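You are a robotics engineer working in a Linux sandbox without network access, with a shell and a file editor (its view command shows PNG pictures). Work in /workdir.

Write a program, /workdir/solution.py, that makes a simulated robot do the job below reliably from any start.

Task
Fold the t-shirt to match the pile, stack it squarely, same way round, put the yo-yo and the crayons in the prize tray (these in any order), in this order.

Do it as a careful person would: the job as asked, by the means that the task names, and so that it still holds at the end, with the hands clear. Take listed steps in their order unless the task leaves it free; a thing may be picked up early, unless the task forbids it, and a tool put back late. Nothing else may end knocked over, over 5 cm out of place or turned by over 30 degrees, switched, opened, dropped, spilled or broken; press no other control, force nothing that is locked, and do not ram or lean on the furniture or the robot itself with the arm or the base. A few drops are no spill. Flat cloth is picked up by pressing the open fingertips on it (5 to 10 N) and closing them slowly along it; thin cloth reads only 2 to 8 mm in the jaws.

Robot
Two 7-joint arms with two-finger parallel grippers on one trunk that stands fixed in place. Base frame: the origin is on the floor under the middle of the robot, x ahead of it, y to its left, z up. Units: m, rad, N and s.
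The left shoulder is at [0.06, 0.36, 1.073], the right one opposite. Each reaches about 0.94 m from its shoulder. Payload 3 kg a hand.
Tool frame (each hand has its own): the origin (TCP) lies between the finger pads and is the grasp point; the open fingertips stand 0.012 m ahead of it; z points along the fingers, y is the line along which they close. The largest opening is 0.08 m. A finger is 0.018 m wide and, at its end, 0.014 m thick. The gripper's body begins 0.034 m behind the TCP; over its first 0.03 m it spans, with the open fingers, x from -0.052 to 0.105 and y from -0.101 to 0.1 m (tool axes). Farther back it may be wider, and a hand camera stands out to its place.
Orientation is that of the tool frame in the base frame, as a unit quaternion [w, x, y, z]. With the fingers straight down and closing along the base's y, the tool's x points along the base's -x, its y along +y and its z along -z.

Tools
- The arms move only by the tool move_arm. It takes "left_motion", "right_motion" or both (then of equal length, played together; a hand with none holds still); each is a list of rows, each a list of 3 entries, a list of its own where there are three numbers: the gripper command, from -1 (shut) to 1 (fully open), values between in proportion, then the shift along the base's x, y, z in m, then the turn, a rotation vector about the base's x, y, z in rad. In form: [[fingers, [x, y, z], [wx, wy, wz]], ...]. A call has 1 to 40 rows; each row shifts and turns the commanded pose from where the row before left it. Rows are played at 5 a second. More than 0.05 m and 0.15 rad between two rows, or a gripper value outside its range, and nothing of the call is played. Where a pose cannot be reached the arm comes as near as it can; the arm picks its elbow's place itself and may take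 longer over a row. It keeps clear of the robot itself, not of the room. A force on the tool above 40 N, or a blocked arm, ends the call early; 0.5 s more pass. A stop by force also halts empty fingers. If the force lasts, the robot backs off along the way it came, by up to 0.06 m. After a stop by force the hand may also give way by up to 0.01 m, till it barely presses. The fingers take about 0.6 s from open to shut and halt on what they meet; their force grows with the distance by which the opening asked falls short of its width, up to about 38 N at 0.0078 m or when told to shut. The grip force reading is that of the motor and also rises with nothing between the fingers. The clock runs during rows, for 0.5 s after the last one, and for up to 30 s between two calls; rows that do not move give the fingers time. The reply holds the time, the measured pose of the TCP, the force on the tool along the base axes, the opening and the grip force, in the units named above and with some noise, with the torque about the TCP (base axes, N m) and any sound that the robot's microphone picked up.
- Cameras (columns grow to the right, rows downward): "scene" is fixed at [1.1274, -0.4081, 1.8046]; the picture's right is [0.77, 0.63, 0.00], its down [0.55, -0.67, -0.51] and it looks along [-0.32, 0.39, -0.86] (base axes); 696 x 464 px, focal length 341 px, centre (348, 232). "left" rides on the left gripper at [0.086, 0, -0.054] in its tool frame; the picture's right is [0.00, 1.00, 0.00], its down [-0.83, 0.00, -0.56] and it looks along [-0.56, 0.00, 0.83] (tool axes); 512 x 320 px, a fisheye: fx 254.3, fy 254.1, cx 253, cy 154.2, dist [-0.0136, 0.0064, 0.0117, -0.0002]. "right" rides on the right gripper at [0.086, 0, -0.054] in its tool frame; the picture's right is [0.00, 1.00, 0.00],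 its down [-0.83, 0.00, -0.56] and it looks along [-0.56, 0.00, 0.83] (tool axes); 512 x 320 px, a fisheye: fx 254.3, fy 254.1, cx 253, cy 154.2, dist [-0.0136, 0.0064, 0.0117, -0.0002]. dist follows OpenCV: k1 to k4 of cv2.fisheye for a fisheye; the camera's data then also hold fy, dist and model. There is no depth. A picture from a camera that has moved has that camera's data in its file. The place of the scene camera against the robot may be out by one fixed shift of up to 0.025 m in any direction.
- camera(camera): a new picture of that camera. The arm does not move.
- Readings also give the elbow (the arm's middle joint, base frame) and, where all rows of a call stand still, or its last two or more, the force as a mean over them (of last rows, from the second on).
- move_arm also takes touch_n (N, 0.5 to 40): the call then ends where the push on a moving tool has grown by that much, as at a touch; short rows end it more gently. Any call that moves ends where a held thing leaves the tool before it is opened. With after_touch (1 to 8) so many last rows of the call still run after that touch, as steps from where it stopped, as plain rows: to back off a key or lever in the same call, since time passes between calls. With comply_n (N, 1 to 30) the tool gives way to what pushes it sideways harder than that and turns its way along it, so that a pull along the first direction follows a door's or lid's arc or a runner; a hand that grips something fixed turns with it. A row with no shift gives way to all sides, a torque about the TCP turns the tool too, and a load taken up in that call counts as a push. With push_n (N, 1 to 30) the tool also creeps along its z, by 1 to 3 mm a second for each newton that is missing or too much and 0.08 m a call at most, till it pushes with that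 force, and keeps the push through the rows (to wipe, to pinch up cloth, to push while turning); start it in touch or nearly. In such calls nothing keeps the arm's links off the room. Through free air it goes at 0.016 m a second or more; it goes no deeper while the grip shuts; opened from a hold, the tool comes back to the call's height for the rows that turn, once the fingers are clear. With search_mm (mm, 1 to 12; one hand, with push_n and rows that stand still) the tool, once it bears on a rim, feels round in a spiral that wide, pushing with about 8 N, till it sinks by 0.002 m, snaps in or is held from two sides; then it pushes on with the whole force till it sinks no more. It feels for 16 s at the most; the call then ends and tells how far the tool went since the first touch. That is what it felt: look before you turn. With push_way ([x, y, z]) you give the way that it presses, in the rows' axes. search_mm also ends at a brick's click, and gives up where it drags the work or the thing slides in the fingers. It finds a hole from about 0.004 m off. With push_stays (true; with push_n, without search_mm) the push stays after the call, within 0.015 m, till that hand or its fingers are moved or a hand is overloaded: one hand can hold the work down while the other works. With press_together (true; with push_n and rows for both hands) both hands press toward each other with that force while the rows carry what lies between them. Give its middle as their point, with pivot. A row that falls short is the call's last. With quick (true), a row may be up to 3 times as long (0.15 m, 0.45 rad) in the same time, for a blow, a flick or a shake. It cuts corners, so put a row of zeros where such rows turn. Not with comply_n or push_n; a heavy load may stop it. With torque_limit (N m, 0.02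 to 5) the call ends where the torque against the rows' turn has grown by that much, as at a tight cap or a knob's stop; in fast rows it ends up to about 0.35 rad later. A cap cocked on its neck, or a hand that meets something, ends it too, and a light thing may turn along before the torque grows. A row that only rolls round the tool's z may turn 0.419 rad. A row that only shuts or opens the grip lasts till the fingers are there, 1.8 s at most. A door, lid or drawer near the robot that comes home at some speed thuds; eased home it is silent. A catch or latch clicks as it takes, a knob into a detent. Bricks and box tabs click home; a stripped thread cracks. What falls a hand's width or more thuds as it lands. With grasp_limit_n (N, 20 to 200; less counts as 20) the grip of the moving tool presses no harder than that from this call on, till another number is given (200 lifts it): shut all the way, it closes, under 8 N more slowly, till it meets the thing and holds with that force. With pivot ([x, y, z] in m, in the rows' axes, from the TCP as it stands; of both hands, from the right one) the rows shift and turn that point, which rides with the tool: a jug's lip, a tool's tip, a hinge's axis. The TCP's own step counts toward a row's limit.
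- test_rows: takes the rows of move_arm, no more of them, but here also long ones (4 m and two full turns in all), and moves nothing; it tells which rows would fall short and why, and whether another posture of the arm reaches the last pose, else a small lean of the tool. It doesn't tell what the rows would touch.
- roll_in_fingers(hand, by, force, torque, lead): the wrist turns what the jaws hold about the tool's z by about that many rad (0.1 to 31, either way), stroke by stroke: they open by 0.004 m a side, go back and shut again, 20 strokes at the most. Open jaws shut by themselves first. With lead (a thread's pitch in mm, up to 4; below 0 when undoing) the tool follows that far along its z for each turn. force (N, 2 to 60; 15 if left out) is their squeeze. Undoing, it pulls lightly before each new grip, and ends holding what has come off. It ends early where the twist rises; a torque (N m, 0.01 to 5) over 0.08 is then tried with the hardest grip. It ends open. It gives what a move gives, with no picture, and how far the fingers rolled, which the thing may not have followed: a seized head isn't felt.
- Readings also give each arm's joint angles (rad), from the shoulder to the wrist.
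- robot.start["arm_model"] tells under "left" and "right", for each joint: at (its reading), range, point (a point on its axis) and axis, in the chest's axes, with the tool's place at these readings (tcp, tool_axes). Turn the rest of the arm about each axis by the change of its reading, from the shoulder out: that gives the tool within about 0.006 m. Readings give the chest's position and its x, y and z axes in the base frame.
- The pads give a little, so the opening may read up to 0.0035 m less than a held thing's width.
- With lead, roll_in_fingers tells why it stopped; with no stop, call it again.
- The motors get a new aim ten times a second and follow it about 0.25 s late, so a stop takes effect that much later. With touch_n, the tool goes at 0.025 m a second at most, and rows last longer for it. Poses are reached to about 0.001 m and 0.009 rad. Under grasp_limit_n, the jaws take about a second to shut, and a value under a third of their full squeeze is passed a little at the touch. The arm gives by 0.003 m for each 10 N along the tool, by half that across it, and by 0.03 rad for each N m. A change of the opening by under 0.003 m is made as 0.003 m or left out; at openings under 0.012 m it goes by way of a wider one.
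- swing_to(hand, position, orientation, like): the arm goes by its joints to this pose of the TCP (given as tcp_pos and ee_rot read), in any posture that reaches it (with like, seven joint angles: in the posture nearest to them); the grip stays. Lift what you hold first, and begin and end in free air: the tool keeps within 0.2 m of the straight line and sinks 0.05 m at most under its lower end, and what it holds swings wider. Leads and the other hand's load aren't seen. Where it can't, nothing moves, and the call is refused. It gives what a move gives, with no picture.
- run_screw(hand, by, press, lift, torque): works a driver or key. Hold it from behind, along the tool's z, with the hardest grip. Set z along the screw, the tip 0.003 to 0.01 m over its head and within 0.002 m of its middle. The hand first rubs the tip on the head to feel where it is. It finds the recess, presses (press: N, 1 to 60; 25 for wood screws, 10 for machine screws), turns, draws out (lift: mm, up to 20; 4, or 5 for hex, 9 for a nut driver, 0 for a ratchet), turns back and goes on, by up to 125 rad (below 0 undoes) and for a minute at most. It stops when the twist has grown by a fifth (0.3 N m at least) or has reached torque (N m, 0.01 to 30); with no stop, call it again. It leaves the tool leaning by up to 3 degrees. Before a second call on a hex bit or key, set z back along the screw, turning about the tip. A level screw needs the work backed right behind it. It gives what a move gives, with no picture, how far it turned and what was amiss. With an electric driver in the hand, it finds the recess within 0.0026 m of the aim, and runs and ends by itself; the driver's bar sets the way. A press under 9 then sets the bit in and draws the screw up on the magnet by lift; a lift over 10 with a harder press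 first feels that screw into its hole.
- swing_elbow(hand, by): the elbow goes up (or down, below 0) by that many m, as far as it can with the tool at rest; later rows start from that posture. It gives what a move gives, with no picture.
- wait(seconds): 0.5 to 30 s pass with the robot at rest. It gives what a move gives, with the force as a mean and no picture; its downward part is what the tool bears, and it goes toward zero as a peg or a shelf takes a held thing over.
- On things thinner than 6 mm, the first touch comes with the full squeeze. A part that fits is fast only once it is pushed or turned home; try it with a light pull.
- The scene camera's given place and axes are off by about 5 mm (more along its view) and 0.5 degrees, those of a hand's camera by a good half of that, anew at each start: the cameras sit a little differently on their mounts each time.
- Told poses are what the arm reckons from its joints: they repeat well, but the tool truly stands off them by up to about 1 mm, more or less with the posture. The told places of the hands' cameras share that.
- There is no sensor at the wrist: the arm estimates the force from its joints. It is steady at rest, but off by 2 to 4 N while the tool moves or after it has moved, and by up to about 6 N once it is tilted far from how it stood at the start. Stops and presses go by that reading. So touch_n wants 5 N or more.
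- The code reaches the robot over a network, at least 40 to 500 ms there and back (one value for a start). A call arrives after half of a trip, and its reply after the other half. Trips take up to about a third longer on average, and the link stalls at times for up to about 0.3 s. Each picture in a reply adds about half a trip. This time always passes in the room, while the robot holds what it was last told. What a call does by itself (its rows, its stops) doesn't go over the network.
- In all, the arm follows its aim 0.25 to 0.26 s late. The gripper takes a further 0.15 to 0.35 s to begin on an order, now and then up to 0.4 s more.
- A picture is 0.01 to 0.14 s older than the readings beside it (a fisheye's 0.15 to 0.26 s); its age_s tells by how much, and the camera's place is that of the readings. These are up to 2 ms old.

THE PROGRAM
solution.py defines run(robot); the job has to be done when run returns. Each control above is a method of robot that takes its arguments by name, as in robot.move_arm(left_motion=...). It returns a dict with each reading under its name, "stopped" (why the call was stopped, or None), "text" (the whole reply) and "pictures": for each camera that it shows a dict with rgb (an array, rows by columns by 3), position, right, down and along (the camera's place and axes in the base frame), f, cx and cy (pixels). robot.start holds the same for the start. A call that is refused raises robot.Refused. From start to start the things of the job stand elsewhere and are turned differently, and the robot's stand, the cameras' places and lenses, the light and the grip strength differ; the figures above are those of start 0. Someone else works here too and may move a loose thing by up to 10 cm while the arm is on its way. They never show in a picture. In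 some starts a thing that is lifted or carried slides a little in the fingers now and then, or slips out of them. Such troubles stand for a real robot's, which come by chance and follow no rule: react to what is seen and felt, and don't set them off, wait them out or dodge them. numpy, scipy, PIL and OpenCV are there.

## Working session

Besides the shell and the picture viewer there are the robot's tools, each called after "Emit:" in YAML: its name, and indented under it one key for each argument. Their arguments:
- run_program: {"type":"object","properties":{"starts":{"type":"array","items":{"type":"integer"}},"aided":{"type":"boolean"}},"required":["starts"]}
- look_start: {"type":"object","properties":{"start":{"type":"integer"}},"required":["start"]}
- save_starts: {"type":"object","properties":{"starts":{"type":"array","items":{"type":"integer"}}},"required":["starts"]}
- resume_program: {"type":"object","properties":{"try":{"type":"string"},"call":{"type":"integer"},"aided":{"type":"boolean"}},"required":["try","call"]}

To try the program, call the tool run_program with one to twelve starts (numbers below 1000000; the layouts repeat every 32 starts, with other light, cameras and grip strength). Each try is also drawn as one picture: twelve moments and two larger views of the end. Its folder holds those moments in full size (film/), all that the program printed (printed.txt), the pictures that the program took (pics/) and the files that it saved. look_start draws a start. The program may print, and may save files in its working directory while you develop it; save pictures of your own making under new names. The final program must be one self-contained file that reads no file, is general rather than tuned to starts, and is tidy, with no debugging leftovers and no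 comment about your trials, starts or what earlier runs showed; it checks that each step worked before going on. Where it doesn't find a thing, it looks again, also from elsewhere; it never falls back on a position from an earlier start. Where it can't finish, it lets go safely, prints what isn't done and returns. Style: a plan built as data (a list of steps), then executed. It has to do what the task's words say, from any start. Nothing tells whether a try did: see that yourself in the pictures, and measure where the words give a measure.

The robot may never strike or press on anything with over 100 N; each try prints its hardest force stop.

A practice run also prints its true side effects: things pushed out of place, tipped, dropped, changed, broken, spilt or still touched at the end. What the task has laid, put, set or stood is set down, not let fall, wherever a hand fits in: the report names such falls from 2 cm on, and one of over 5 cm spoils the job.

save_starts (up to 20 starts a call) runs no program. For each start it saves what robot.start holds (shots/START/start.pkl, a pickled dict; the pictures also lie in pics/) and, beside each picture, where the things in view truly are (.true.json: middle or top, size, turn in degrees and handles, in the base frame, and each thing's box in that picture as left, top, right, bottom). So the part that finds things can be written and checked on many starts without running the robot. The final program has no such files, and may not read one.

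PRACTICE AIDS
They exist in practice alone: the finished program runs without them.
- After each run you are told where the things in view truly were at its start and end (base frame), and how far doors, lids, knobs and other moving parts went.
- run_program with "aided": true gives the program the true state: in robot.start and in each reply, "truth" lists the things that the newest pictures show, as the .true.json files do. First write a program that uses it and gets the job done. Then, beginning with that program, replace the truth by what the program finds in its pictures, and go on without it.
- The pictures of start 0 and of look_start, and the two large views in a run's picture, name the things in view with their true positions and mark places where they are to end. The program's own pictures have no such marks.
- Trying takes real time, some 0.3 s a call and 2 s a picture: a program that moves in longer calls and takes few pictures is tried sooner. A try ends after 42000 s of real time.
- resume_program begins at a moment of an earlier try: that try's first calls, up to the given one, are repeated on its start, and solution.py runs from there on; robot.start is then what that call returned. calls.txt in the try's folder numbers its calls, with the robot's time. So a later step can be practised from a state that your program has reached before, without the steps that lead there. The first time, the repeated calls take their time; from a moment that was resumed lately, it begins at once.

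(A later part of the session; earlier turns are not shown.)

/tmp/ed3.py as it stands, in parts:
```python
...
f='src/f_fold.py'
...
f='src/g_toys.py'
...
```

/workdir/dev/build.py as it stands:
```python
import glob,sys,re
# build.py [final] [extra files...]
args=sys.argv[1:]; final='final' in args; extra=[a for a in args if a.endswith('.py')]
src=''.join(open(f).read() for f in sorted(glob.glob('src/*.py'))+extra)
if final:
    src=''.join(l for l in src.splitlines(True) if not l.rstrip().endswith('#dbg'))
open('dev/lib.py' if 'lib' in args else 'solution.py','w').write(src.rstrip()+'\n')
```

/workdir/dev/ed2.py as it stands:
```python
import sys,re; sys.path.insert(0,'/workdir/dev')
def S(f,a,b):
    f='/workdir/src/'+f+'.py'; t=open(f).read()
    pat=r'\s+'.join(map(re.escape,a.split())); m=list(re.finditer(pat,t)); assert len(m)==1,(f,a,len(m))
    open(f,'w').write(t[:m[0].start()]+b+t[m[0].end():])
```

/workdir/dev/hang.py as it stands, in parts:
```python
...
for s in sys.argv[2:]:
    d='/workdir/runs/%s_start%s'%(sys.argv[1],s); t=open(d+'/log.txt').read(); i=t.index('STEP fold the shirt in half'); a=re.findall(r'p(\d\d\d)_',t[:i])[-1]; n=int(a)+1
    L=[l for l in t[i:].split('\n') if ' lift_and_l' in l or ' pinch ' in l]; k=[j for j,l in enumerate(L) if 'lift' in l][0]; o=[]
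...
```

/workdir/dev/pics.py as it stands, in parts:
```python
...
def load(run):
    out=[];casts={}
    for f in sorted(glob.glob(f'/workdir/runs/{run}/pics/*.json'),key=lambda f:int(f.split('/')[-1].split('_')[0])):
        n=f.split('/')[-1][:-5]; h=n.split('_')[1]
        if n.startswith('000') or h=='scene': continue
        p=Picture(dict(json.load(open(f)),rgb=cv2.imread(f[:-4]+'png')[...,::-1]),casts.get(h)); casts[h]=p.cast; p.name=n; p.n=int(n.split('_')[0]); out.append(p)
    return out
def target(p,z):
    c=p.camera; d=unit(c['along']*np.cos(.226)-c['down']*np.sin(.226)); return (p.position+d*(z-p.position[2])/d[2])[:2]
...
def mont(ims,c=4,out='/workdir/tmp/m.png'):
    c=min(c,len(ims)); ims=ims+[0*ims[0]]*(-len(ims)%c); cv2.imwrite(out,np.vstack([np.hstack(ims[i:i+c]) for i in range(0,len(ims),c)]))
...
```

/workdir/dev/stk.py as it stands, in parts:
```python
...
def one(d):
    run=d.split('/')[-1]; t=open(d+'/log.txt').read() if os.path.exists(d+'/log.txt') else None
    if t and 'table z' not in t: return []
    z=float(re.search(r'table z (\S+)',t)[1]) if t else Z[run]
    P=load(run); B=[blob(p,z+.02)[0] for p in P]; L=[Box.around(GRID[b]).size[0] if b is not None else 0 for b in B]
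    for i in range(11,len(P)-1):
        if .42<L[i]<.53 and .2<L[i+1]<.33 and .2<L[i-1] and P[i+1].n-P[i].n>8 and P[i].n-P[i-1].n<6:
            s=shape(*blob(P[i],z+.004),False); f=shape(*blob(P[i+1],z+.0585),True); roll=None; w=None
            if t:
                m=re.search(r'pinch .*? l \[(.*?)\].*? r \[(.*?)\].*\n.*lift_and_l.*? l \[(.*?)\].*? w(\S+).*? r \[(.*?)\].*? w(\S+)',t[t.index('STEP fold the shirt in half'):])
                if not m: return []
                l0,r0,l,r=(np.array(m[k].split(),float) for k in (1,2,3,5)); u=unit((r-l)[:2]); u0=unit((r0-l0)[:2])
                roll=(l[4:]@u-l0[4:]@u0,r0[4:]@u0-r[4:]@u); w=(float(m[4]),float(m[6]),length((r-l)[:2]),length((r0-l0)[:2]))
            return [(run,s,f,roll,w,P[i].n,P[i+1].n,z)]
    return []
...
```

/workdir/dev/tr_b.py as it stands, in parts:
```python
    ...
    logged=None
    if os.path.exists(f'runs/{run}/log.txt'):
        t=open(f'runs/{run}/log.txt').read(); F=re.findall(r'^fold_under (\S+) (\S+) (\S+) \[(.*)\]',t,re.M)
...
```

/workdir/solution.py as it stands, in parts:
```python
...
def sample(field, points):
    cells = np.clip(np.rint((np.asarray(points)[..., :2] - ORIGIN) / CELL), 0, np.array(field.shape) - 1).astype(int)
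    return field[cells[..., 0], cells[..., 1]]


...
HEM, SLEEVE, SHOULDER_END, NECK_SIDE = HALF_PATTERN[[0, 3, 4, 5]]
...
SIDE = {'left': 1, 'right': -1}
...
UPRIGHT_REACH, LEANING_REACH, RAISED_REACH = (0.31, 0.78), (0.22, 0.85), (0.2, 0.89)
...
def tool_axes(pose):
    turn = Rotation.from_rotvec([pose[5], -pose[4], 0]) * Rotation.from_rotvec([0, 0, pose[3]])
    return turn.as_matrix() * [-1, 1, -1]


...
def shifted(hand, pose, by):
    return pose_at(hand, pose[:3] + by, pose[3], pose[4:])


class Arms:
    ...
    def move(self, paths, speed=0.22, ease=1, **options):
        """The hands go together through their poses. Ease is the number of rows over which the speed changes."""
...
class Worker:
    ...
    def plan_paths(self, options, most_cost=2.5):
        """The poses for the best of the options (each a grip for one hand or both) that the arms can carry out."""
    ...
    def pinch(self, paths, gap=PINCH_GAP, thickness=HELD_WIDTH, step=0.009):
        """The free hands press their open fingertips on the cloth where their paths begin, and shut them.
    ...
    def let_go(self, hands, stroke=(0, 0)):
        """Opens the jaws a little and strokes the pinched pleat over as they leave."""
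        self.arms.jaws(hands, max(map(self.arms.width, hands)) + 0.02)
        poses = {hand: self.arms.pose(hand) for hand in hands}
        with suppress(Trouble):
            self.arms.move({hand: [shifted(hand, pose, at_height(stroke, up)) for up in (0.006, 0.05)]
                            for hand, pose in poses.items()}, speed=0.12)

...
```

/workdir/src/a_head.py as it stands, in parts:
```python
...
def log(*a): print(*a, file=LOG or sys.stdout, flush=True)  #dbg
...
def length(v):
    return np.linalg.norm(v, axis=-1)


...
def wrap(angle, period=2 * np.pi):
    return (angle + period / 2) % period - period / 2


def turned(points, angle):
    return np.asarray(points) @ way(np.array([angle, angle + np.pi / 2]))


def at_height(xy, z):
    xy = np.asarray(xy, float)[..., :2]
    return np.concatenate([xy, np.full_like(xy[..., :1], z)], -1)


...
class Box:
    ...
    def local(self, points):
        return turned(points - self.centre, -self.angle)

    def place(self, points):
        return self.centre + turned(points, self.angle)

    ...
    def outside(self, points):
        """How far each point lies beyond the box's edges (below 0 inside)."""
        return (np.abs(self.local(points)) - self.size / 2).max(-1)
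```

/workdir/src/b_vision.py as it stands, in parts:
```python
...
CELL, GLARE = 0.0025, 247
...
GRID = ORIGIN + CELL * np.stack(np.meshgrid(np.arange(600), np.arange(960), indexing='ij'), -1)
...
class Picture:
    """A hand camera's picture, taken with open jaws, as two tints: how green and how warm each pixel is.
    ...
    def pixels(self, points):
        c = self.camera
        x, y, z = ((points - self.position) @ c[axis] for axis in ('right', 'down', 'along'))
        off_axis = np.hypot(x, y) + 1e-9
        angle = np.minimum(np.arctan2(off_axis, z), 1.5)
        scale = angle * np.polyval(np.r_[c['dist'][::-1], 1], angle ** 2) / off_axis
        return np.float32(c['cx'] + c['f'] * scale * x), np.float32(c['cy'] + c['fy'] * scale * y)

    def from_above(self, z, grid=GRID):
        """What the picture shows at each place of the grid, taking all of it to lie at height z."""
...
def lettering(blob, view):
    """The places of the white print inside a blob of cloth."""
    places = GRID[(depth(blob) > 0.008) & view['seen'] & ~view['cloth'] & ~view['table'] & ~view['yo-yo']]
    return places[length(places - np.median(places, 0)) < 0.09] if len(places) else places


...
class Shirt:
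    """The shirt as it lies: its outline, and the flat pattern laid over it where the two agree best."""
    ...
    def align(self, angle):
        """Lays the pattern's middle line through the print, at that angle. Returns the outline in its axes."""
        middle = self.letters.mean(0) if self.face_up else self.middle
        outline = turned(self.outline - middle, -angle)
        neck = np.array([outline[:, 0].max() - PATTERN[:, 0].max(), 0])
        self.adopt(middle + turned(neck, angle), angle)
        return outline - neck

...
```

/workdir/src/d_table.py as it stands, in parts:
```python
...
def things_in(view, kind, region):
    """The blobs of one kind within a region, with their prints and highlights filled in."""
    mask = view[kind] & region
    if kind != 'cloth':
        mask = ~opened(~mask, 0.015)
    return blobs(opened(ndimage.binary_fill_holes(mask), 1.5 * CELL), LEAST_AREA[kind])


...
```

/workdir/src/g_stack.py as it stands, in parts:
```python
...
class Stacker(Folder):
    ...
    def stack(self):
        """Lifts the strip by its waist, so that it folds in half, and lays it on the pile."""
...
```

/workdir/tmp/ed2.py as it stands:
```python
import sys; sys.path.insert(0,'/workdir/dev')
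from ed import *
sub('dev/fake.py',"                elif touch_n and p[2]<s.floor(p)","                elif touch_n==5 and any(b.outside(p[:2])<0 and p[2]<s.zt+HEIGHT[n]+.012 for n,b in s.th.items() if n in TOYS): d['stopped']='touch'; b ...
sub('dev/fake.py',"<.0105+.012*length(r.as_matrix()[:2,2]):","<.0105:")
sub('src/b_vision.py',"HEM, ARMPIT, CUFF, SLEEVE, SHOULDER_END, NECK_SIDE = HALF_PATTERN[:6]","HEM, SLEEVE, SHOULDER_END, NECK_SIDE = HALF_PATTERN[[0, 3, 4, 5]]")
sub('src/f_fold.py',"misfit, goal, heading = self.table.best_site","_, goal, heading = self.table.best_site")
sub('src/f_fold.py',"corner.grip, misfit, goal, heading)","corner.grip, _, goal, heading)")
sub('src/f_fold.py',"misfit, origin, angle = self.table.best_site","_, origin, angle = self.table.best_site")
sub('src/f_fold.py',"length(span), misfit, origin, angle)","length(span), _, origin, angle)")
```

```bash
cd /workdir && cat > dev/waist.py <<'E'
import sys,re,glob,numpy as np
for b in sys.argv[1:]:
  for d in sorted(glob.glob(f'/workdir/runs/{b}_start*')):
    t=open(d+'/log.txt').read()
    if 'STEP fold the shirt in half' not in t or 'out/edge' not in t: continue
    u=t[t.index('STEP fold the shirt in half'):]; f=re.search(r'size \[(.*?)\] out/edge/mid/turn \[(.*?)\]',u); u=u[:u.index('STEP see')]
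    L=[l for l in u.split('\n') if ' pinch ' in l or 'lift_and' in l]; k=[j for j,l in enumerate(L) if 'lift' in l]
    if not k: continue
    k=k[0]; W=[re.findall(r' w([\d.]+)',l) for l in L[k-1:k+2]]; P=[[np.array(x.split(),float) for x in re.findall(r' [lr] \[([^\]]*)\]',l)] for l in (L[0],L[k],L[k+1])]
    turn=P[1][0][3]-P[0][0][3]; dt=[float(re.search(r't=(\S+)',l)[1]) for l in L[k-1:k+2]]
    print(b,d.split('start')[1].rjust(3),'n%d'%(k//2),'L',*[w[0] for w in W],'R',*[w[-1] for w in W],'turn %5.2f move %.2f d %.3f %.3f dz %5.1f'%(turn,np.hypot(*(P[1][0]+P[1][1]-P[0][0]-P[0][1])[:2])/2,*[np.hypot(*(p[0]-p[1])[:2]) for p in P[:2]],1e3*(P[2][1][2]-P[2][0][2])),'W',f[1].split()[1],'mid',f[2].split()[2])
E
python3 dev/waist.py 033 042 044; python3 dev/hang.py 044 254 268 266 259 265
```

```text
033 224 n1 L 6.1 5.8 5.8 R 6.1 5.8 6.1 turn  2.11 move 0.39 d 0.132 0.143 dz   0.0 W 0.223 mid 0.002
033 227 n1 L 6.1 5.7 5.7 R 6.1 5.7 5.7 turn  1.91 move 0.35 d 0.115 0.125 dz  -1.0 W 0.234 mid 0.
033 228 n1 L 6.1 5.7 5.7 R 6.1 5.7 5.7 turn  1.99 move 0.38 d 0.126 0.136 dz   0.0 W 0.238 mid 0.008
033 229 n1 L 5.8 5.4 5.4 R 5.4 5.4 5.4 turn  2.02 move 0.37 d 0.118 0.129 dz  -1.0 W 0.235 mid 0.002
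033 230 n1 L 6.2 5.7 5.9 R 6.0 5.7 5.9 turn  1.88 move 0.39 d 0.113 0.124 dz   0.0 W 0.229 mid 0.003
033 231 n1 L 7.3 6.7 7.0 R 6.7 6.5 6.5 turn  1.77 move 0.35 d 0.121 0.131 dz  -2.0 W 0.219 mid 0.002
033 232 n1 L 5.6 5.3 5.6 R 6.5 6.2 6.2 turn  1.78 move 0.37 d 0.100 0.109 dz   0.0 W 0.2 mid 0.011
033 233 n1 L 6.0 5.7 5.7 R 6.0 6.0 6.0 turn  2.21 move 0.33 d 0.116 0.127 dz   0.0 W 0.227 mid 0.007
033 360 n1 L 6.3 6.1 6.1 R 6.0 6.0 6.0 turn  1.85 move 0.36 d 0.109 0.120 dz  -1.0 W 0.209 mid 0.002
042   0 n1 L 5.6 5.3 5.3 R 5.9 5.9 5.9 turn  1.90 move 0.40 d 0.123 0.132 dz   0.0 W 0.229 mid 0.007
042 234 n1 L 5.9 5.6 5.6 R 6.2 5.9 5.9 turn  1.77 move 0.42 d 0.123 0.134 dz  -1.0 W 0.219 mid 0.001
042 236 n1 L 5.2 5.0 5.2 R 5.6 5.2 5.4 turn  2.28 move 0.38 d 0.128 0.137 dz   1.0 W 0.237 mid 0.019
042 237 n1 L 5.9 5.7 5.7 R 6.5 5.9 5.9 turn  1.57 move 0.38 d 0.122 0.131 dz   2.0 W 0.223 mid 0.001
042 238 n1 L 6.8 6.4 6.5 R 6.3 6.0 6.0 turn  1.79 move 0.37 d 0.107 0.118 dz   0.0 W 0.216 mid 0.014
042 239 n3 L 6.3 5.8 5.8 R 6.3 6.1 6.1 turn  1.91 move 0.39 d 0.115 0.130 dz  -1.0 W 0.225 mid 0.009
042 241 n1 L 7.0 6.7 6.7 R 6.7 6.4 6.4 turn  1.56 move 0.37 d 0.126 0.137 dz   3.0 W 0.225 mid 0.002
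042 242 n1 L 6.2 6.1 6.2 R 6.9 6.6 6.7 turn  2.04 move 0.33 d 0.121 0.132 dz   0.0 W 0.206 mid 0.001
042 243 n1 L 6.8 6.5 6.5 R 5.8 5.8 5.8 turn  1.67 move 0.35 d 0.123 0.132 dz   0.0 W 0.224 mid 0.001
042 244 n1 L 6.8 6.4 6.5 R 5.9 5.6 5.8 turn  2.15 move 0.36 d 0.122 0.132 dz  -1.0 W 0.219 mid 0.005
044 254 n1 L 5.6 5.3 5.3 R 5.9 5.6 5.6 turn  0.86 move 0.35 d 0.120 0.128 dz   5.0 W 0.223 mid 0.01
044 256 n1 L 7.8 6.2 6.6 R 5.1 4.7 4.7 turn  1.95 move 0.39 d 0.126 0.137 dz  -2.0 W 0.232 mid 0.002
044 259 n1 L 5.9 5.8 5.9 R 5.9 5.8 5.8 turn  2.06 move 0.36 d 0.125 0.135 dz   0.0 W 0.234 mid 0.002
044 260 n1 L 6.1 6.1 6.1 R 7.4 7.0 7.0 turn  1.58 move 0.38 d 0.124 0.135 dz  -1.0 W 0.218 mid 0.002
044 262 n1 L 5.9 5.5 5.5 R 5.9 5.9 5.9 turn  1.54 move 0.40 d 0.125 0.136 dz   2.0 W 0.226 mid 0.003
044 263 n1 L 5.9 5.8 5.8 R 6.2 5.9 6.1 turn  1.91 move 0.37 d 0.124 0.133 dz  -1.0 W 0.218 mid 0.003
044 264 n1 L 5.8 5.6 5.6 R 6.8 6.1 6.2 turn  1.67 move 0.37 d 0.126 0.136 dz  -1.0 W 0.219 mid 0.001
044 265 n1 L 5.2 4.9 5.2 R 6.0 5.7 5.7 turn  1.81 move 0.36 d 0.117 0.128 dz  -1.0 W 0.225 mid 0.005
044 266 n1 L 5.9 5.9 5.9 R 5.9 5.9 5.9 turn  1.86 move 0.39 d 0.122 0.132 dz   0.0 W 0.221 mid 0.002
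044 267 n1 L 6.4 6.3 6.3 R 6.4 6.0 6.0 turn  1.55 move 0.35 d 0.117 0.127 dz   0.0 W 0.216 mid 0.009
044 268 n1 L 5.6 5.4 5.4 R 6.2 5.8 5.6 turn  1.80 move 0.42 d 0.120 0.130 dz  15.0 W 0.24 mid 0.017
254 d0.117 in 0.29 0.41 fw 0.27 0.00 F2 4| d0.128 in 0.48 0.56 fw 0.27 -0.01 F3 5| d0.128 in 0.30 0.41 fw 0.27 -0.25 F6 7|
268 d0.120 in 0.39 0.40 fw -0.00 -0.01 F0 -1| d0.130 in 0.59 0.58 fw -0.01 0.01 F-1 3| d0.127 in 0.41 0.32 fw -0.00 -0.37 F2 1|
266 d0.122 in 0.39 0.40 fw 0.01 -0.01 F-1 -1| d0.132 in 0.77 0.58 fw 0.22 0.00 F2 3| d0.132 in 0.40 0.41 fw 0.00 0.00 F1 3|
259 d0.124 in 0.40 0.40 fw 0.01 -0.01 F-1 -0| d0.135 in 0.58 0.58 fw -0.00 0.01 F1 1| d0.135 in 0.40 0.40 fw 0.00 0.00 F2 2|
265 d0.118 in 0.40 0.41 fw 0.01 -0.01 F1 2| d0.128 in 0.58 0.58 fw -0.01 0.01 F-2 0| d0.127 in 0.40 0.40 fw 0.01 -0.00 F1 2|
```

View /workdir/tmp/m.png

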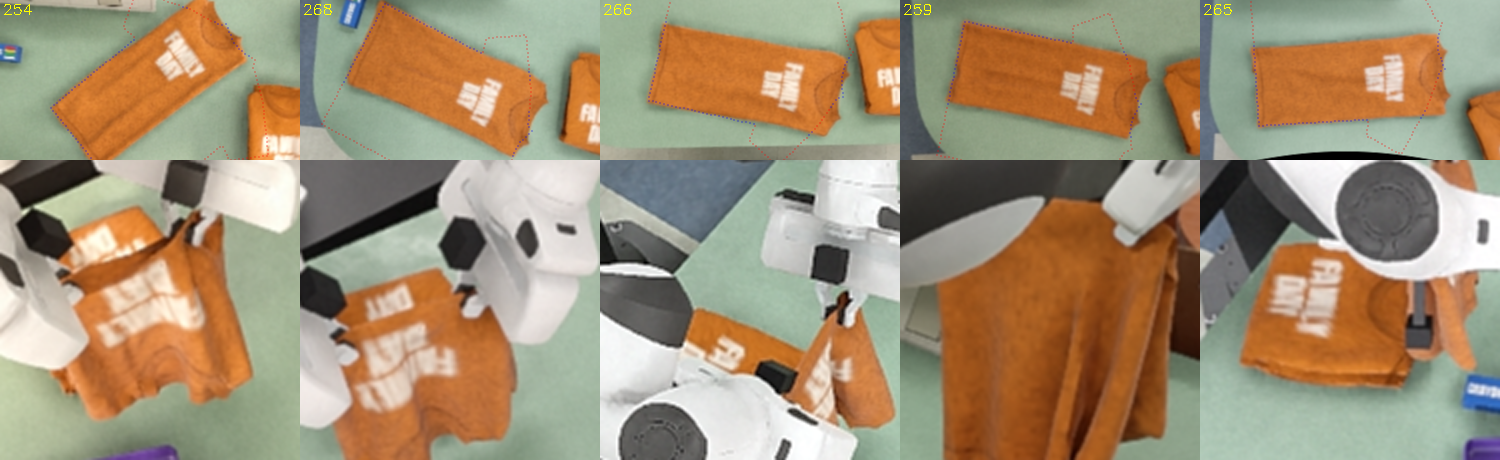

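```bash
cd /workdir && python3 - <<'E'
import sys
sys.path.insert(0,'dev')
from pics import *
import re
ims=[]
for s in (268,264,267):
    run='044_start%d'%s; t=open(f'runs/{run}/log.txt').read(); z=float(re.search(r'table z (\S+)',t)[1]); P=load(run)
    N=[int(re.findall(r'p(\d\d\d)_',t[:m.start()])[-1]) for m in re.finditer(r'^(fold_under|   strip)',t,re.M)]; a=None
    for n in N:
        f=glob.glob(f'runs/{run}/p{n:03d}_*.pkl')[0]; p=Picture(pickle.load(open(f,'rb'))); v=p.from_above(z+.004); c=target(p,z); b=min(things_in(v,'cloth',length(GRID-c)<.42),key=lambda b:length(GRID[b].mean(0)-c)); sh=Shirt(b,v,~v['seen'])
        a=sh.angle if a is None else a; o=sh.align(a)
        print(s,n,*[[round(1e3*(k*o[np.abs(o[:,0]-q)<.012,1]).max(initial=0)) for q in (-.45,-.35,-.24,-.06)] for k in (1,-1)])
        g=np.stack(np.meshgrid(np.linspace(-.51,.03,500),np.linspace(.2,-.2,370)),-1)
        im=cv2.remap(np.ascontiguousarray(p.rgb[...,::-1]),*p.pixels(at_height(sh.place(g),z+.004)),cv2.INTER_CUBIC); im[[92,185,277],::4]=255; cv2.putText(im,str(s),(2,14),0,.5,(0,255,255)); ims.append(im)
mont(ims,3)
E
sed -n '/STEP fold its sides/,/STEP see that they/p' runs/044_start268/log.txt | grep -E "pinch|fold_under" | sed -E 's/ F\[[^]]*\]//g; s/ q\[[^]]*\]//g; s/ r=[0-9]+//' | cut -c1-200
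```

```text
268 16 [151, 156, 162, 205] [169, 156, 140, 113]
268 19 [128, 111, 102, 109] [169, 153, 136, 115]
268 22 [121, 114, 106, 111] [102, 94, 91, 94]
264 16 [141, 152, 161, 196] [163, 150, 136, 123]
264 18 [105, 99, 96, 104] [138, 136, 129, 116]
264 20 [109, 104, 101, 103] [109, 105, 103, 105]
267 14 [154, 158, 161, 205] [187, 171, 156, 128]
267 17 [102, 99, 97, 104] [173, 166, 160, 140]
267 19 [107, 107, 105, 106] [95, 89, 89, 92]
fold_under 1 True 0.01767006160157697 [-0.04   0.102 -0.444  0.084]
 76 pinch      t=214.2 l [0.653 0.232 0.765 0.397 0.004 0.001] w35.0 r [ 0.5   -0.144  0.765  1.133  0.003 -0.001] w35.2  
 77 pinch      t=217.6 l [0.654 0.232 0.765 0.394 0.001 0.006] w3.2 r [ 0.5   -0.143  0.765  1.139  0.004  0.   ] w3.8  
 78 fold_under t=220.7 l [ 0.481  0.323  0.926  0.397  0.001 -0.004] w3.2 r [ 0.303 -0.064  0.926  1.139 -0.005 -0.003] w3.8  
 80 fold_under t=224.2 l [0.666 0.229 0.772 0.394 0.002 0.002] w3.2 r [ 0.493 -0.143  0.772  1.133  0.003 -0.001] w3.8  
fold_under -1 False 0.0009425215647813623 [-0.037 -0.092 -0.446 -0.092]
 89 pinch      t=243.0 l [ 0.498  0.303  0.765 -2.006 -0.003 -0.002] w35.0 r [ 0.326 -0.068  0.765  1.133  0.     0.007] w34.8  
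 90 pinch      t=245.3 l [ 0.498  0.303  0.765 -2.008  0.     0.   ] w3.2 r [ 0.325 -0.068  0.765  1.139 -0.002  0.003] w3.2  
 91 fold_under t=248.1 l [ 0.63   0.251  0.864 -2.007 -0.002 -0.001] w3.2 r [ 0.451 -0.139  0.863  1.132  0.002 -0.003] w3.2  
 93 fold_under t=250.9 l [ 0.497  0.307  0.773 -1.998 -0.005  0.004] w3.2 r [ 0.32  -0.07   0.772  1.139  0.     0.   ] w3.2  
```

View /workdir/tmp/m.png

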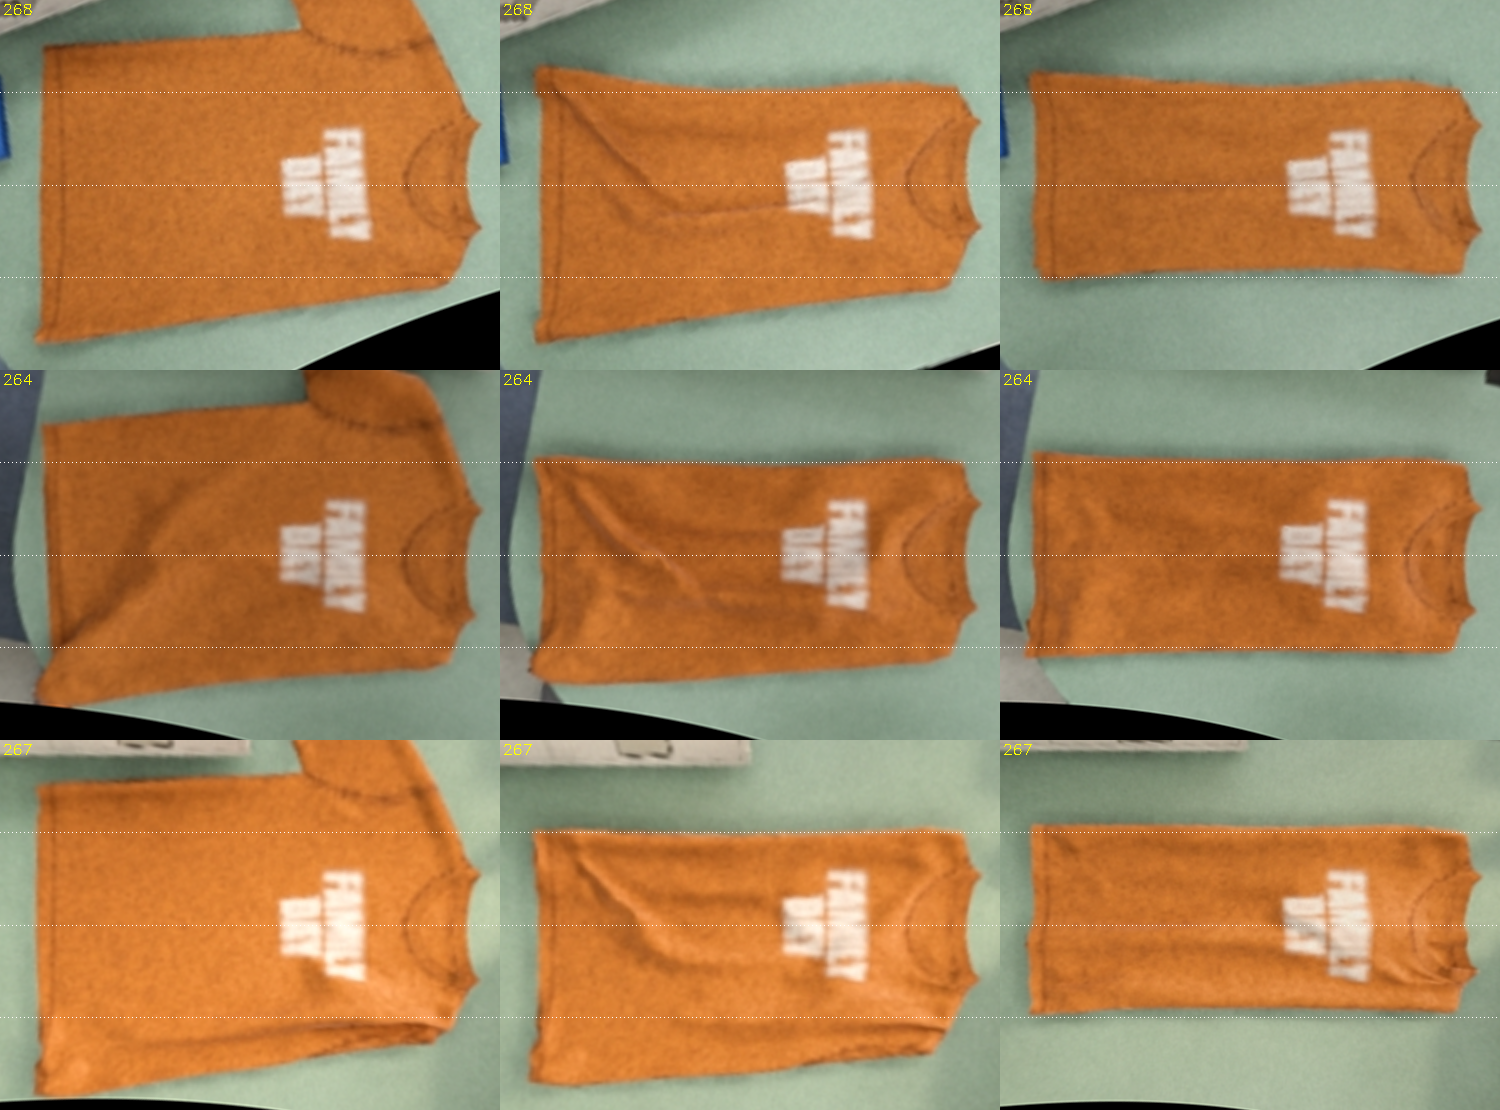

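```bash
cd /workdir; cat > dev/skew.py <<'E'
import sys,re
sys.path.insert(0,'/workdir/dev')
from pics import *
from multiprocessing import Pool
def one(d):
    t=open(d+'/log.txt').read()
    M=list(re.finditer(r'^(fold_under|   strip) (\S+)',t,re.M))[:3]
    if len(M)<3 or M[1][1]!='fold_under' or M[2][1]=='fold_under': return None
    z=float(re.search(r'table z (\S+)',t)[1]); a=None; O=[]; K=[]; first=int(M[0][2])
    for m in M:
        n=int(re.findall(r'p(\d\d\d)_',t[:m.start()])[-1])
        p=Picture(pickle.load(open(glob.glob(f'{d}/p{n:03d}_*.pkl')[0],'rb'))); v=p.from_above(z+.004); c=target(p,z); b=min(things_in(v,'cloth',length(GRID-c)<.42),key=lambda b:length(GRID[b].mean(0)-c)); sh=Shirt(b,v,~v['seen'])
        a=sh.angle if a is None else a; o=sh.align(a); O.append([[round(1e3*(k*first*o[np.abs(o[:,0]-q)<.015,1]).max(initial=0)) for q in (-.455,-.24,-.06)] for k in (1,-1)])
        if m[1]=='fold_under':
            u=t[m.end():]; u=u[:re.search(r'\d fold_under',u).start()]; l=[l for l in u.split('\n') if ' pinch ' in l and ' l [' in l and ' r [' in l][-1]
            P=sorted([(np.array(x.split(),float),float(w)) for x,w in re.findall(r' [lr] \[([^\]]*)\].*? w([\d.]+)',l)],key=lambda p:turned(p[0][:2],-a)[0]); s=int(m[2])
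            K.append([(s*wrap(p[3]-a,np.pi),*(turned(p[4:],-a)*[1,s]),s*turned(p[:2]-sh.neck,-a)[1],w) for p,w in P])
    return d[14:17]+d[23:].rjust(4),np.array(O),np.array(K)
if __name__=='__main__':
    cv2.setNumThreads(1)
    with Pool(2) as p: R=[r for r in p.map(one,[d for b in sys.argv[1:] for d in sorted(glob.glob(f'/workdir/runs/{b}_start*'))]) if r]
    pickle.dump(R,open('/workdir/tmp/skew.pkl','wb'))
    for n,O,K in sorted(R,key=lambda r:r[2][0,0,0]):
        if abs(K[0,0,0])>.15 or O[1,0,0]>108 or len(R)<14: print(n,'hem skew %5.2f lean %5.2f %5.2f at %.3f w%.1f'%tuple(K[0,0]),O[0,0,0],'->',O[1,0],O[2,0],'| sh skew %5.2f'%K[0,1,0],'2nd %5.2f %5.2f'%tuple(K[1,:,0]),O[2,1])
    Z=[r for r in R if abs(r[2][0,0,0])<.15]; print(len(Z),np.mean([r[1][1,0] for r in Z],0),np.std([r[1][1,0] for r in Z],0))
E
OMP_NUM_THREADS=1 python3 dev/skew.py 026 031 032 033 042 044
```

```text
042 236 hem skew -0.74 lean  0.00  0.00 at 0.093 w3.2 157 -> [120  94 107] [121 100 103] | sh skew -0.00 2nd -0.02 -0.03 [118 103 112]
044 268 hem skew -0.74 lean -0.01 -0.00 at 0.085 w3.2 151 -> [128 102 109] [122 107 111] | sh skew  0.00 2nd  0.00 -0.00 [102  91  95]
032 316 hem skew -0.74 lean -0.30  0.28 at 0.086 w3.3 155 -> [116  98 113] [111 100 105] | sh skew -0.00 2nd -0.03 -0.03 [110 100 111]
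031 214 hem skew -0.01 lean -0.00  0.01 at 0.092 w3.4 160 -> [109 101 106] [103 104 107] | sh skew -0.00 2nd -0.02 -0.01 [ 98  97 101]
044 260 hem skew -0.00 lean  0.00  0.01 at 0.093 w3.8 161 -> [109  96 103] [103 100 104] | sh skew -0.00 2nd  0.00 -0.00 [107 100 103]
033 228 hem skew -0.00 lean -0.40  0.00 at 0.092 w3.4 167 -> [113  98 111] [102 101 108] | sh skew  0.00 2nd  0.01  0.00 [107 100 115]
031 212 hem skew -0.00 lean -0.00  0.01 at 0.084 w3.2 153 -> [111  95 112] [110 103 109] | sh skew  0.00 2nd  0.00 -0.00 [ 93  92 110]
044 256 hem skew  0.00 lean  0.00  0.01 at 0.095 w3.1 177 -> [114  90 121] [113 103 118] | sh skew  0.00 2nd  0.00  0.00 [ 96 103 106]
042 239 hem skew  0.00 lean -0.00  0.01 at 0.091 w3.8 146 -> [109  94 111] [100  99 105] | sh skew  0.00 2nd -0.01 -0.01 [ 94  94 100]
032 336 hem skew  0.36 lean  0.37  0.15 at 0.088 w2.7 154 -> [ 99  95 108] [ 97  99 109] | sh skew -0.00 2nd -0.01 -0.01 [92 84 90]
032 217 hem skew  0.37 lean  0.00  0.00 at 0.088 w2.2 154 -> [ 97  94 113] [ 84 100 113] | sh skew  0.00 2nd -0.02 -0.02 [97 90 97]
033 229 hem skew  0.37 lean -0.00  0.01 at 0.084 w3.2 152 -> [ 94  92 103] [ 93  97 107] | sh skew -0.00 2nd -0.03 -0.03 [107 103 111]
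61 [101.869  92.754 105.82 ] [4.43  5.269 4.917]
```

```bash
cd /workdir; python3 - <<'E'
import sys,re,glob,numpy as np
for b in ('026','031','032','033','042','044'):
  for d in sorted(glob.glob(f'/workdir/runs/{b}_start*')):
    t=open(d+'/log.txt').read()
    if 'STEP fold the shirt in half' not in t or 'out/edge' not in t: continue
    u=t[t.index('STEP fold the shirt in half'):]; f=re.search(r'size \[(.*?)\] out/edge/mid/turn \[(.*?)\]',u); u=u[:u.index('STEP see')]
    L=[l for l in u.split('\n') if ' pinch ' in l or 'lift_and' in l]; k=[j for j,l in enumerate(L) if 'lift' in l]
    if not k or not f: continue
    k=k[0]; P=[[np.array(x.split(),float) for x in re.findall(r' [lr] \[([^\]]*)\]',l)] for l in (L[0],L[k],L[-1])]; o=[]
    for p in P:
        v=(p[1]-p[0])[:2]; v/=np.hypot(*v); n=np.array([-v[1],v[0]]); o.append([p[0][4:]@v,-p[1][4:]@v,p[0][4:]@n,p[1][4:]@n])
    sk=[(q[3]-np.arctan2(v[1],v[0])+np.pi/2)%np.pi-np.pi/2 for q in p]; o=np.array(o)
    if np.abs(o[:,2:]).max()>.1 or max(map(abs,sk))>.2 or abs(o[1,0]-o[0,0]-o[1,1]+o[0,1])>.1:
        print(b,d.split('start')[1].rjust(3),'skew %5.2f %5.2f'%tuple(sk),'roll %.2f %.2f'%tuple(o[1,:2]-o[0,:2]),'fw top %5.2f %5.2f'%tuple(o[1,2:]-o[0,2:]),'fw end %5.2f %5.2f'%tuple(o[2,2:]-o[0,2:]),'r %.2f'%np.hypot(p[1][0]-.06,p[1][1]+.36),'W',f[1].split()[1],'mid',f[2].split()[2])
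E
sed -n '/STEP fold the shirt in half/,/trouble the sides/p' runs/044_start248/log.txt | sed -E 's/ F\[[^]]*\]//g; s/ r=[0-9]+//' | cut -c1-420 | head -12
```

```text
026 200 skew  0.37 -0.37 roll 0.41 0.39 fw top -0.01  0.01 fw end  0.01  0.00 r 0.35 W 0.222 mid 0.002
026 204 skew  0.37 -0.00 roll 0.40 0.40 fw top -0.01  0.02 fw end  0.00  0.01 r 0.37 W 0.202 mid 0.009
026 209 skew -0.00  0.74 roll 0.41 0.39 fw top  0.01 -0.01 fw end  0.00  0.00 r 0.38 W 0.209 mid 0.003
026 211 skew -0.38  0.73 roll 0.37 0.34 fw top  0.00  0.00 fw end -0.00  0.00 r 0.36 W 0.212 mid 0.02
031 214 skew  0.01  0.01 roll 0.23 0.22 fw top -0.02  0.01 fw end  0.01 -0.11 r 0.28 W 0.219 mid 0.004
031 215 skew -0.01  0.36 roll 0.22 0.20 fw top  0.00 -0.00 fw end -0.01  0.00 r 0.52 W 0.205 mid 0.02
031 220 skew -0.01 -0.01 roll 0.25 0.22 fw top -0.00  0.02 fw end -0.01 -0.14 r 0.28 W 0.214 mid 0.01
031 222 skew -0.00 -0.00 roll 0.22 0.21 fw top -0.02  0.02 fw end -0.01 -0.12 r 0.27 W 0.23 mid 0.003
032 202 skew -0.01  0.36 roll 0.22 0.10 fw top  0.02  0.36 fw end -0.00  0.01 r 0.55 W 0.221 mid 0.004
032 214 skew  0.00  0.01 roll 0.22 0.20 fw top -0.02  0.01 fw end -0.00 -0.11 r 0.28 W 0.227 mid 0.001
032 215 skew -0.00  0.74 roll 0.23 0.23 fw top  0.00  0.09 fw end  0.00  0.01 r 0.52 W 0.231 mid 0.014
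032 220 skew  0.00  0.00 roll 0.24 0.18 fw top  0.02  0.01 fw end -0.00 -0.14 r 0.28 W 0.214 mid 0.005
042   0 skew  0.74 -0.00 roll 0.43 0.24 fw top  0.15  0.12 fw end  0.02  0.02 r 0.54 W 0.229 mid 0.007
042 234 skew  0.01  0.01 roll 0.36 0.25 fw top  0.09  0.00 fw end  0.00 -0.01 r 0.46 W 0.219 mid 0.001
042 236 skew  0.37  0.75 roll 0.28 0.28 fw top -0.01  0.01 fw end -0.00  0.00 r 0.28 W 0.237 mid 0.019
042 241 skew  0.01  0.00 roll 0.27 0.27 fw top -0.02  0.01 fw end -0.00 -0.14 r 0.30 W 0.225 mid 0.002
044 254 skew  0.74 -0.01 roll 0.18 0.16 fw top -0.00 -0.01 fw end  0.00 -0.25 r 0.27 W 0.223 mid 0.01
044 256 skew  0.01  0.01 roll 0.51 0.21 fw top  0.11  0.29 fw end  0.01  0.00 r 0.56 W 0.232 mid 0.002
044 262 skew  0.00 -0.01 roll 0.23 0.22 fw top -0.00  0.01 fw end -0.00 -0.14 r 0.33 W 0.226 mid 0.003
044 266 skew -0.00 -0.01 roll 0.38 0.17 fw top  0.21  0.01 fw end -0.00  0.01 r 0.52 W 0.221 mid 0.002
044 267 skew  0.01  0.01 roll 0.32 0.16 fw top  0.08  0.02 fw end -0.00 -0.00 r 0.35 W 0.216 mid 0.009
044 268 skew -0.01  0.00 roll 0.19 0.18 fw top -0.01  0.02 fw end  0.00 -0.37 r 0.27 W 0.24 mid 0.017
STEP fold the shirt in half onto the pile
141 travel     t=371.9 l [ 0.619  0.073  0.796 -2.913 -0.004  0.002] w60.2 q[ 0.1  0.7  0.4  1.9 -0.4  0.6 -2.2] r [0.488 0.043 0.795 0.227 0.395 0.092] w59.8 q[ 0.1  0.7  0.6  2.1 -1.5  0.5  1.7]  
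142 pinch      t=374.0 l [ 0.62   0.071  0.748 -2.921 -0.002 -0.   ] w60.2 q[ 0.1  0.8  0.3  1.8 -0.4  0.6 -2.2] r [0.49  0.042 0.749 0.223 0.385 0.09 ] w59.8 q[ 0.2  0.8  0.5  2.  -1.6  0.5  1.8]  
143 pinch      t=377.6 l [ 0.621  0.071  0.748 -2.917  0.    -0.002] w6.1 q[ 0.1  0.8  0.3  1.8 -0.4  0.6 -2.2] r [0.49  0.042 0.749 0.223 0.385 0.084] w3.5 q[ 0.2  0.8  0.5  2.  -1.6  0.5  1.8]  
144 pinch      t=379.2 r [0.489 0.042 0.749 0.223 0.388 0.086] w67.5 q[ 0.2  0.8  0.5  2.  -1.6  0.5  1.8]  
145 pinch      t=380.0 r [0.489 0.042 0.75  0.223 0.388 0.086] w67.5 q[ 0.2  0.8  0.5  2.  -1.6  0.5  1.8]  ['right hand out of reach, approached as far as the arm can: row 1 (row 1: the arm would meet the other arm; short by 0.013 m and 0.0 rad)']
146 pinch      t=380.9 r [0.489 0.042 0.75  0.223 0.388 0.086] w67.5 q[ 0.2  0.8  0.5  2.  -1.6  0.5  1.8]  ['right hand out of reach, approached as far as the arm can: row 1 (row 1: the arm would meet the other arm; short by 0.031 m and 0.0 rad)']
147 pinch      t=381.7 r [0.489 0.042 0.75  0.223 0.388 0.086] w67.5 q[ 0.2  0.8  0.5  2.  -1.6  0.5  1.8]  ['right hand out of reach, approached as far as the arm can: row 1 (row 1: the arm would meet the other arm; short by 0.047 m and 0.0 rad)']
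trouble a move ended early (out of reach)
148 let_go     t=383.9 l [ 0.621  0.071  0.749 -2.917 -0.002 -0.   ] w25.9 q[ 0.1  0.8  0.3  1.8 -0.4  0.6 -2.2]  
149 let_go     t=385.1 l [ 0.619  0.072  0.795 -2.917 -0.002 -0.   ] w26.2 q[ 0.1  0.7  0.4  1.9 -0.4  0.6 -2.2]  
STEP see that they are even
```

```bash
cd /workdir && python3 - <<'E'
import sys,re
sys.path.insert(0,'dev')
from ed2 import S
S('e_work','''arms.move({hand: shifted(hand, paths[hand][0], [0, 0, 0.05]) for hand in hands}, speed=0.1)''',
'''with suppress(Trouble):
                arms.move({hand: shifted(hand, paths[hand][0], -0.04 * tool_axes(paths[hand][0])[:, 2])
                           for hand in hands}, speed=0.1)''')
S('f_fold','''def fold_under(self, shirt, side, narrower=0.0):
        """Lifts one side by its fold line till the flap hangs, and lays it back so that this trails underneath.

        A sleeve draws more cloth under with it; a short flap at the hem would slip out again."""''',
'''def plan_fold(self, shirt, side, narrower, deeper_at_hem=0.0):
        """A sleeve draws more cloth under with it; a short flap at the hem would slip out again."""''')
S('f_fold','''missing = np.clip(HEM[1] - (side * hem[:, 1]).max(), 0, 0.03 if sleeve_out else 0.01)''','''deeper_at_hem += 0.6 * np.clip(HEM[1] - (side * hem[:, 1]).max(), 0, 0.03 if sleeve_out else 0.01)''')
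S('f_fold','width - 0.6 * missing]','width - deeper_at_hem]')
S('f_fold',"log('fold_under', side, sleeve_out, missing,","log('fold_under', side, sleeve_out, deeper_at_hem,")
S('f_fold','''paths = self.plan_paths([dict(zip(SIDE, grips)), dict(zip(SIDE, grips[::-1]))])
        self.pinch(paths)
        top = up.argmax() + 1''','''return self.plan_paths([dict(zip(SIDE, grips)), dict(zip(SIDE, grips[::-1]))])

    def fold_under(self, shirt, side, narrower=0.0):
        """Lifts one side by its fold line till the flap hangs, and lays it back so that this trails underneath.

        Jaws that have to close askew crease the cloth toward the hem's corner, so they take hold further in."""
        paths = self.plan_fold(shirt, side, narrower)
        if any(side * wrap(path[0, 3] - self.heading, np.pi) < -0.3 for path in paths.values()):
            paths = self.plan_fold(shirt, side, narrower, deeper_at_hem=0.014)
        self.pinch(paths)
        top = paths['left'][:, 2].argmax() + 1''')
S('f_fold','''self.let_go(paths, 0.02 * outward)''','''self.let_go(paths, turned([0, 0.02 * side], self.heading))''')
S('d_table','hemmed_in = np.maximum(0.08 - sample(self.from_fixtures, places), 0)','hemmed_in = np.maximum(0.08 + 0.02 * (reach == LEANING_REACH) - sample(self.from_fixtures, places), 0)')
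E
python3 dev/wrap.py; python3 dev/build.py lib; cp old/solution_final_035.py solution.py; cat dev/fin.py
```

```text
"""fin.py batch [starts]: the stacked shirt from above, in the pile's axes (white box = pile)"""
import sys,glob,re,pickle
sys.path.insert(0,'/workdir/dev')
from lib import *
ims=[]
for d in ([f'/workdir/runs/{sys.argv[1]}_start{s}' for s in sys.argv[2:]] or sorted(glob.glob(f'/workdir/runs/{sys.argv[1]}_start*'))):
    t=open(d+'/log.txt').read()
    for m in re.finditer(r'^final.*out/edge',t,re.M):
        b=t[:m.start()]; n=re.findall(r'p\d\d\d_\w+',b)[-1]; z=float(re.search(r'table z (\S+)',t)[1])
        pile=eval(re.findall(r'^pile (.*)',b,re.M)[-1],{'Box':Box,'array':np.array,'np':np})
        p=Picture(pickle.load(open(f'{d}/{n}.pkl','rb'))); g=np.linspace(.15,-.15,330)
        pts=pile.place(np.stack(np.meshgrid(g,g,indexing='ij'),-1))
        im=cv2.remap(np.ascontiguousarray(p.rgb[...,::-1]),*p.pixels(at_height(pts,z+.06)),cv2.INTER_CUBIC)
        h=np.int32(pile.size[::-1]/2*1100); cv2.rectangle(im,tuple((165-h).tolist()),tuple((165+h).tolist()),(255,255,255),1)
        cv2.putText(im,d.split('start')[1],(2,12),0,.45,(0,255,255)); ims.append(im)
c=min(4,len(ims)); ims+=[0*ims[0]]*(-len(ims)%c); cv2.imwrite('/workdir/tmp/m.png',np.vstack([np.hstack(ims[i:i+c]) for i in range(0,len(ims),c)]))
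```

```bash
cd /workdir; cat > dev/pleat.py <<'E'
import sys,glob,re,pickle
sys.path.insert(0,'/workdir/dev')
from pics import *
R=[]
for d in [d for b in sys.argv[1:] for d in sorted(glob.glob(f'/workdir/runs/{b}_start*'))]:
    t=open(d+'/log.txt').read()
    for m in re.finditer(r'^final.*out/edge',t,re.M):
        b=t[:m.start()]; n=re.findall(r'p\d\d\d_\w+',b)[-1]; z=float(re.search(r'table z (\S+)',t)[1]); pm=list(re.finditer(r'^pile (.*)',b,re.M))[-1]
        pile=eval(pm[1],{'Box':Box,'array':np.array,'np':np}); n0=re.findall(r'p\d\d\d_\w+',b[:pm.start()])[-1]; W=[]
        for k,h in ((n0,.031),(n,.0585)):
            p=Picture(pickle.load(open(f'{d}/{k}.pkl','rb')),Picture(pickle.load(open(glob.glob(f'{d}/p00[12]_{k[5:]}.pkl')[0],'rb'))).cast); v=p.from_above(z+h); bl=things_in(v,'cloth',pile.outside(GRID)<.03)[0]; le=pile.local(lettering(bl,v)); W.append((np.ptp(np.percentile(le[:,1],(1,99))),le[:,1].std(),np.ptp(np.percentile(le[:,0],(1,99))),len(le)*CELL**2))
        g=np.linspace(.14,-.14,190); pts=pile.place(np.stack(np.meshgrid(g,g,indexing='ij'),-1))
        im=cv2.remap(np.ascontiguousarray(p.rgb[...,::-1]),*p.pixels(at_height(pts,z+.06)),cv2.INTER_CUBIC)
        name=d[15:17]+'/'+d[23:]; cv2.putText(im,'%s %.0f %.0f'%(name,1e3*W[0][0],1e3*W[1][0]),(2,10),0,.4,(255,0,0)); R.append((W[1][0]/W[0][0],name,im,W))
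R.sort(key=lambda r:r[0]); print(' '.join('%s:%.2f'%(r[1],r[0]) for r in R)); print(np.mean([r[3] for r in R],0),np.std([r[3] for r in R],0)*1e3)
mont([r[2] for r in R[:24]],8)
E
python3 dev/pleat.py 026 031 032 033 042 044
```

```text
26/200:0.81 26/204:0.85 44/254:0.88 31/219:0.89 32/220:0.90 33/360:0.93 32/219:0.93 26/211:0.94 42/238:0.95 31/217:0.95 44/268:0.95 44/263:0.95 32/223:0.96 44/256:0.96 32/212:0.96 44/248:0.96 26/201:0.96 33/232:0.96 32/212:0.96 42/244:0.97 44/264:0.97 31/213:0.97 32/316:0.97 44/265:0.97 42/239:0.97 26/210:0.97 26/203:0.97 42/0:0.97 32/360:0.98 42/242:0.98 42/241:0.98 33/230:0.98 31/215:0.98 32/216:0.98 32/214:0.98 32/220:0.98 31/220:0.98 33/229:0.98 31/218:0.98 26/209:0.98 32/223:0.98 26/205:0.98 32/336:0.98 31/223:0.98 32/214:0.99 33/228:0.99 33/233:0.99 44/266:0.99 31/222:0.99 44/259:0.99 42/243:0.99 44/260:1.00 31/214:1.00 33/227:1.00 33/231:1.00 44/267:1.00 42/237:1.00 26/206:1.00 32/215:1.00 44/262:1.00 31/221:1.00 42/234:1.00 32/202:1.00 33/224:1.00 31/212:1.01 42/236:1.01 26/207:1.01 31/216:1.02
[[0.116 0.029 0.087 0.008]
 [0.112 0.029 0.088 0.008]] [[1.207 0.404 1.375 0.291]
 [4.464 1.127 1.661 0.407]]
```

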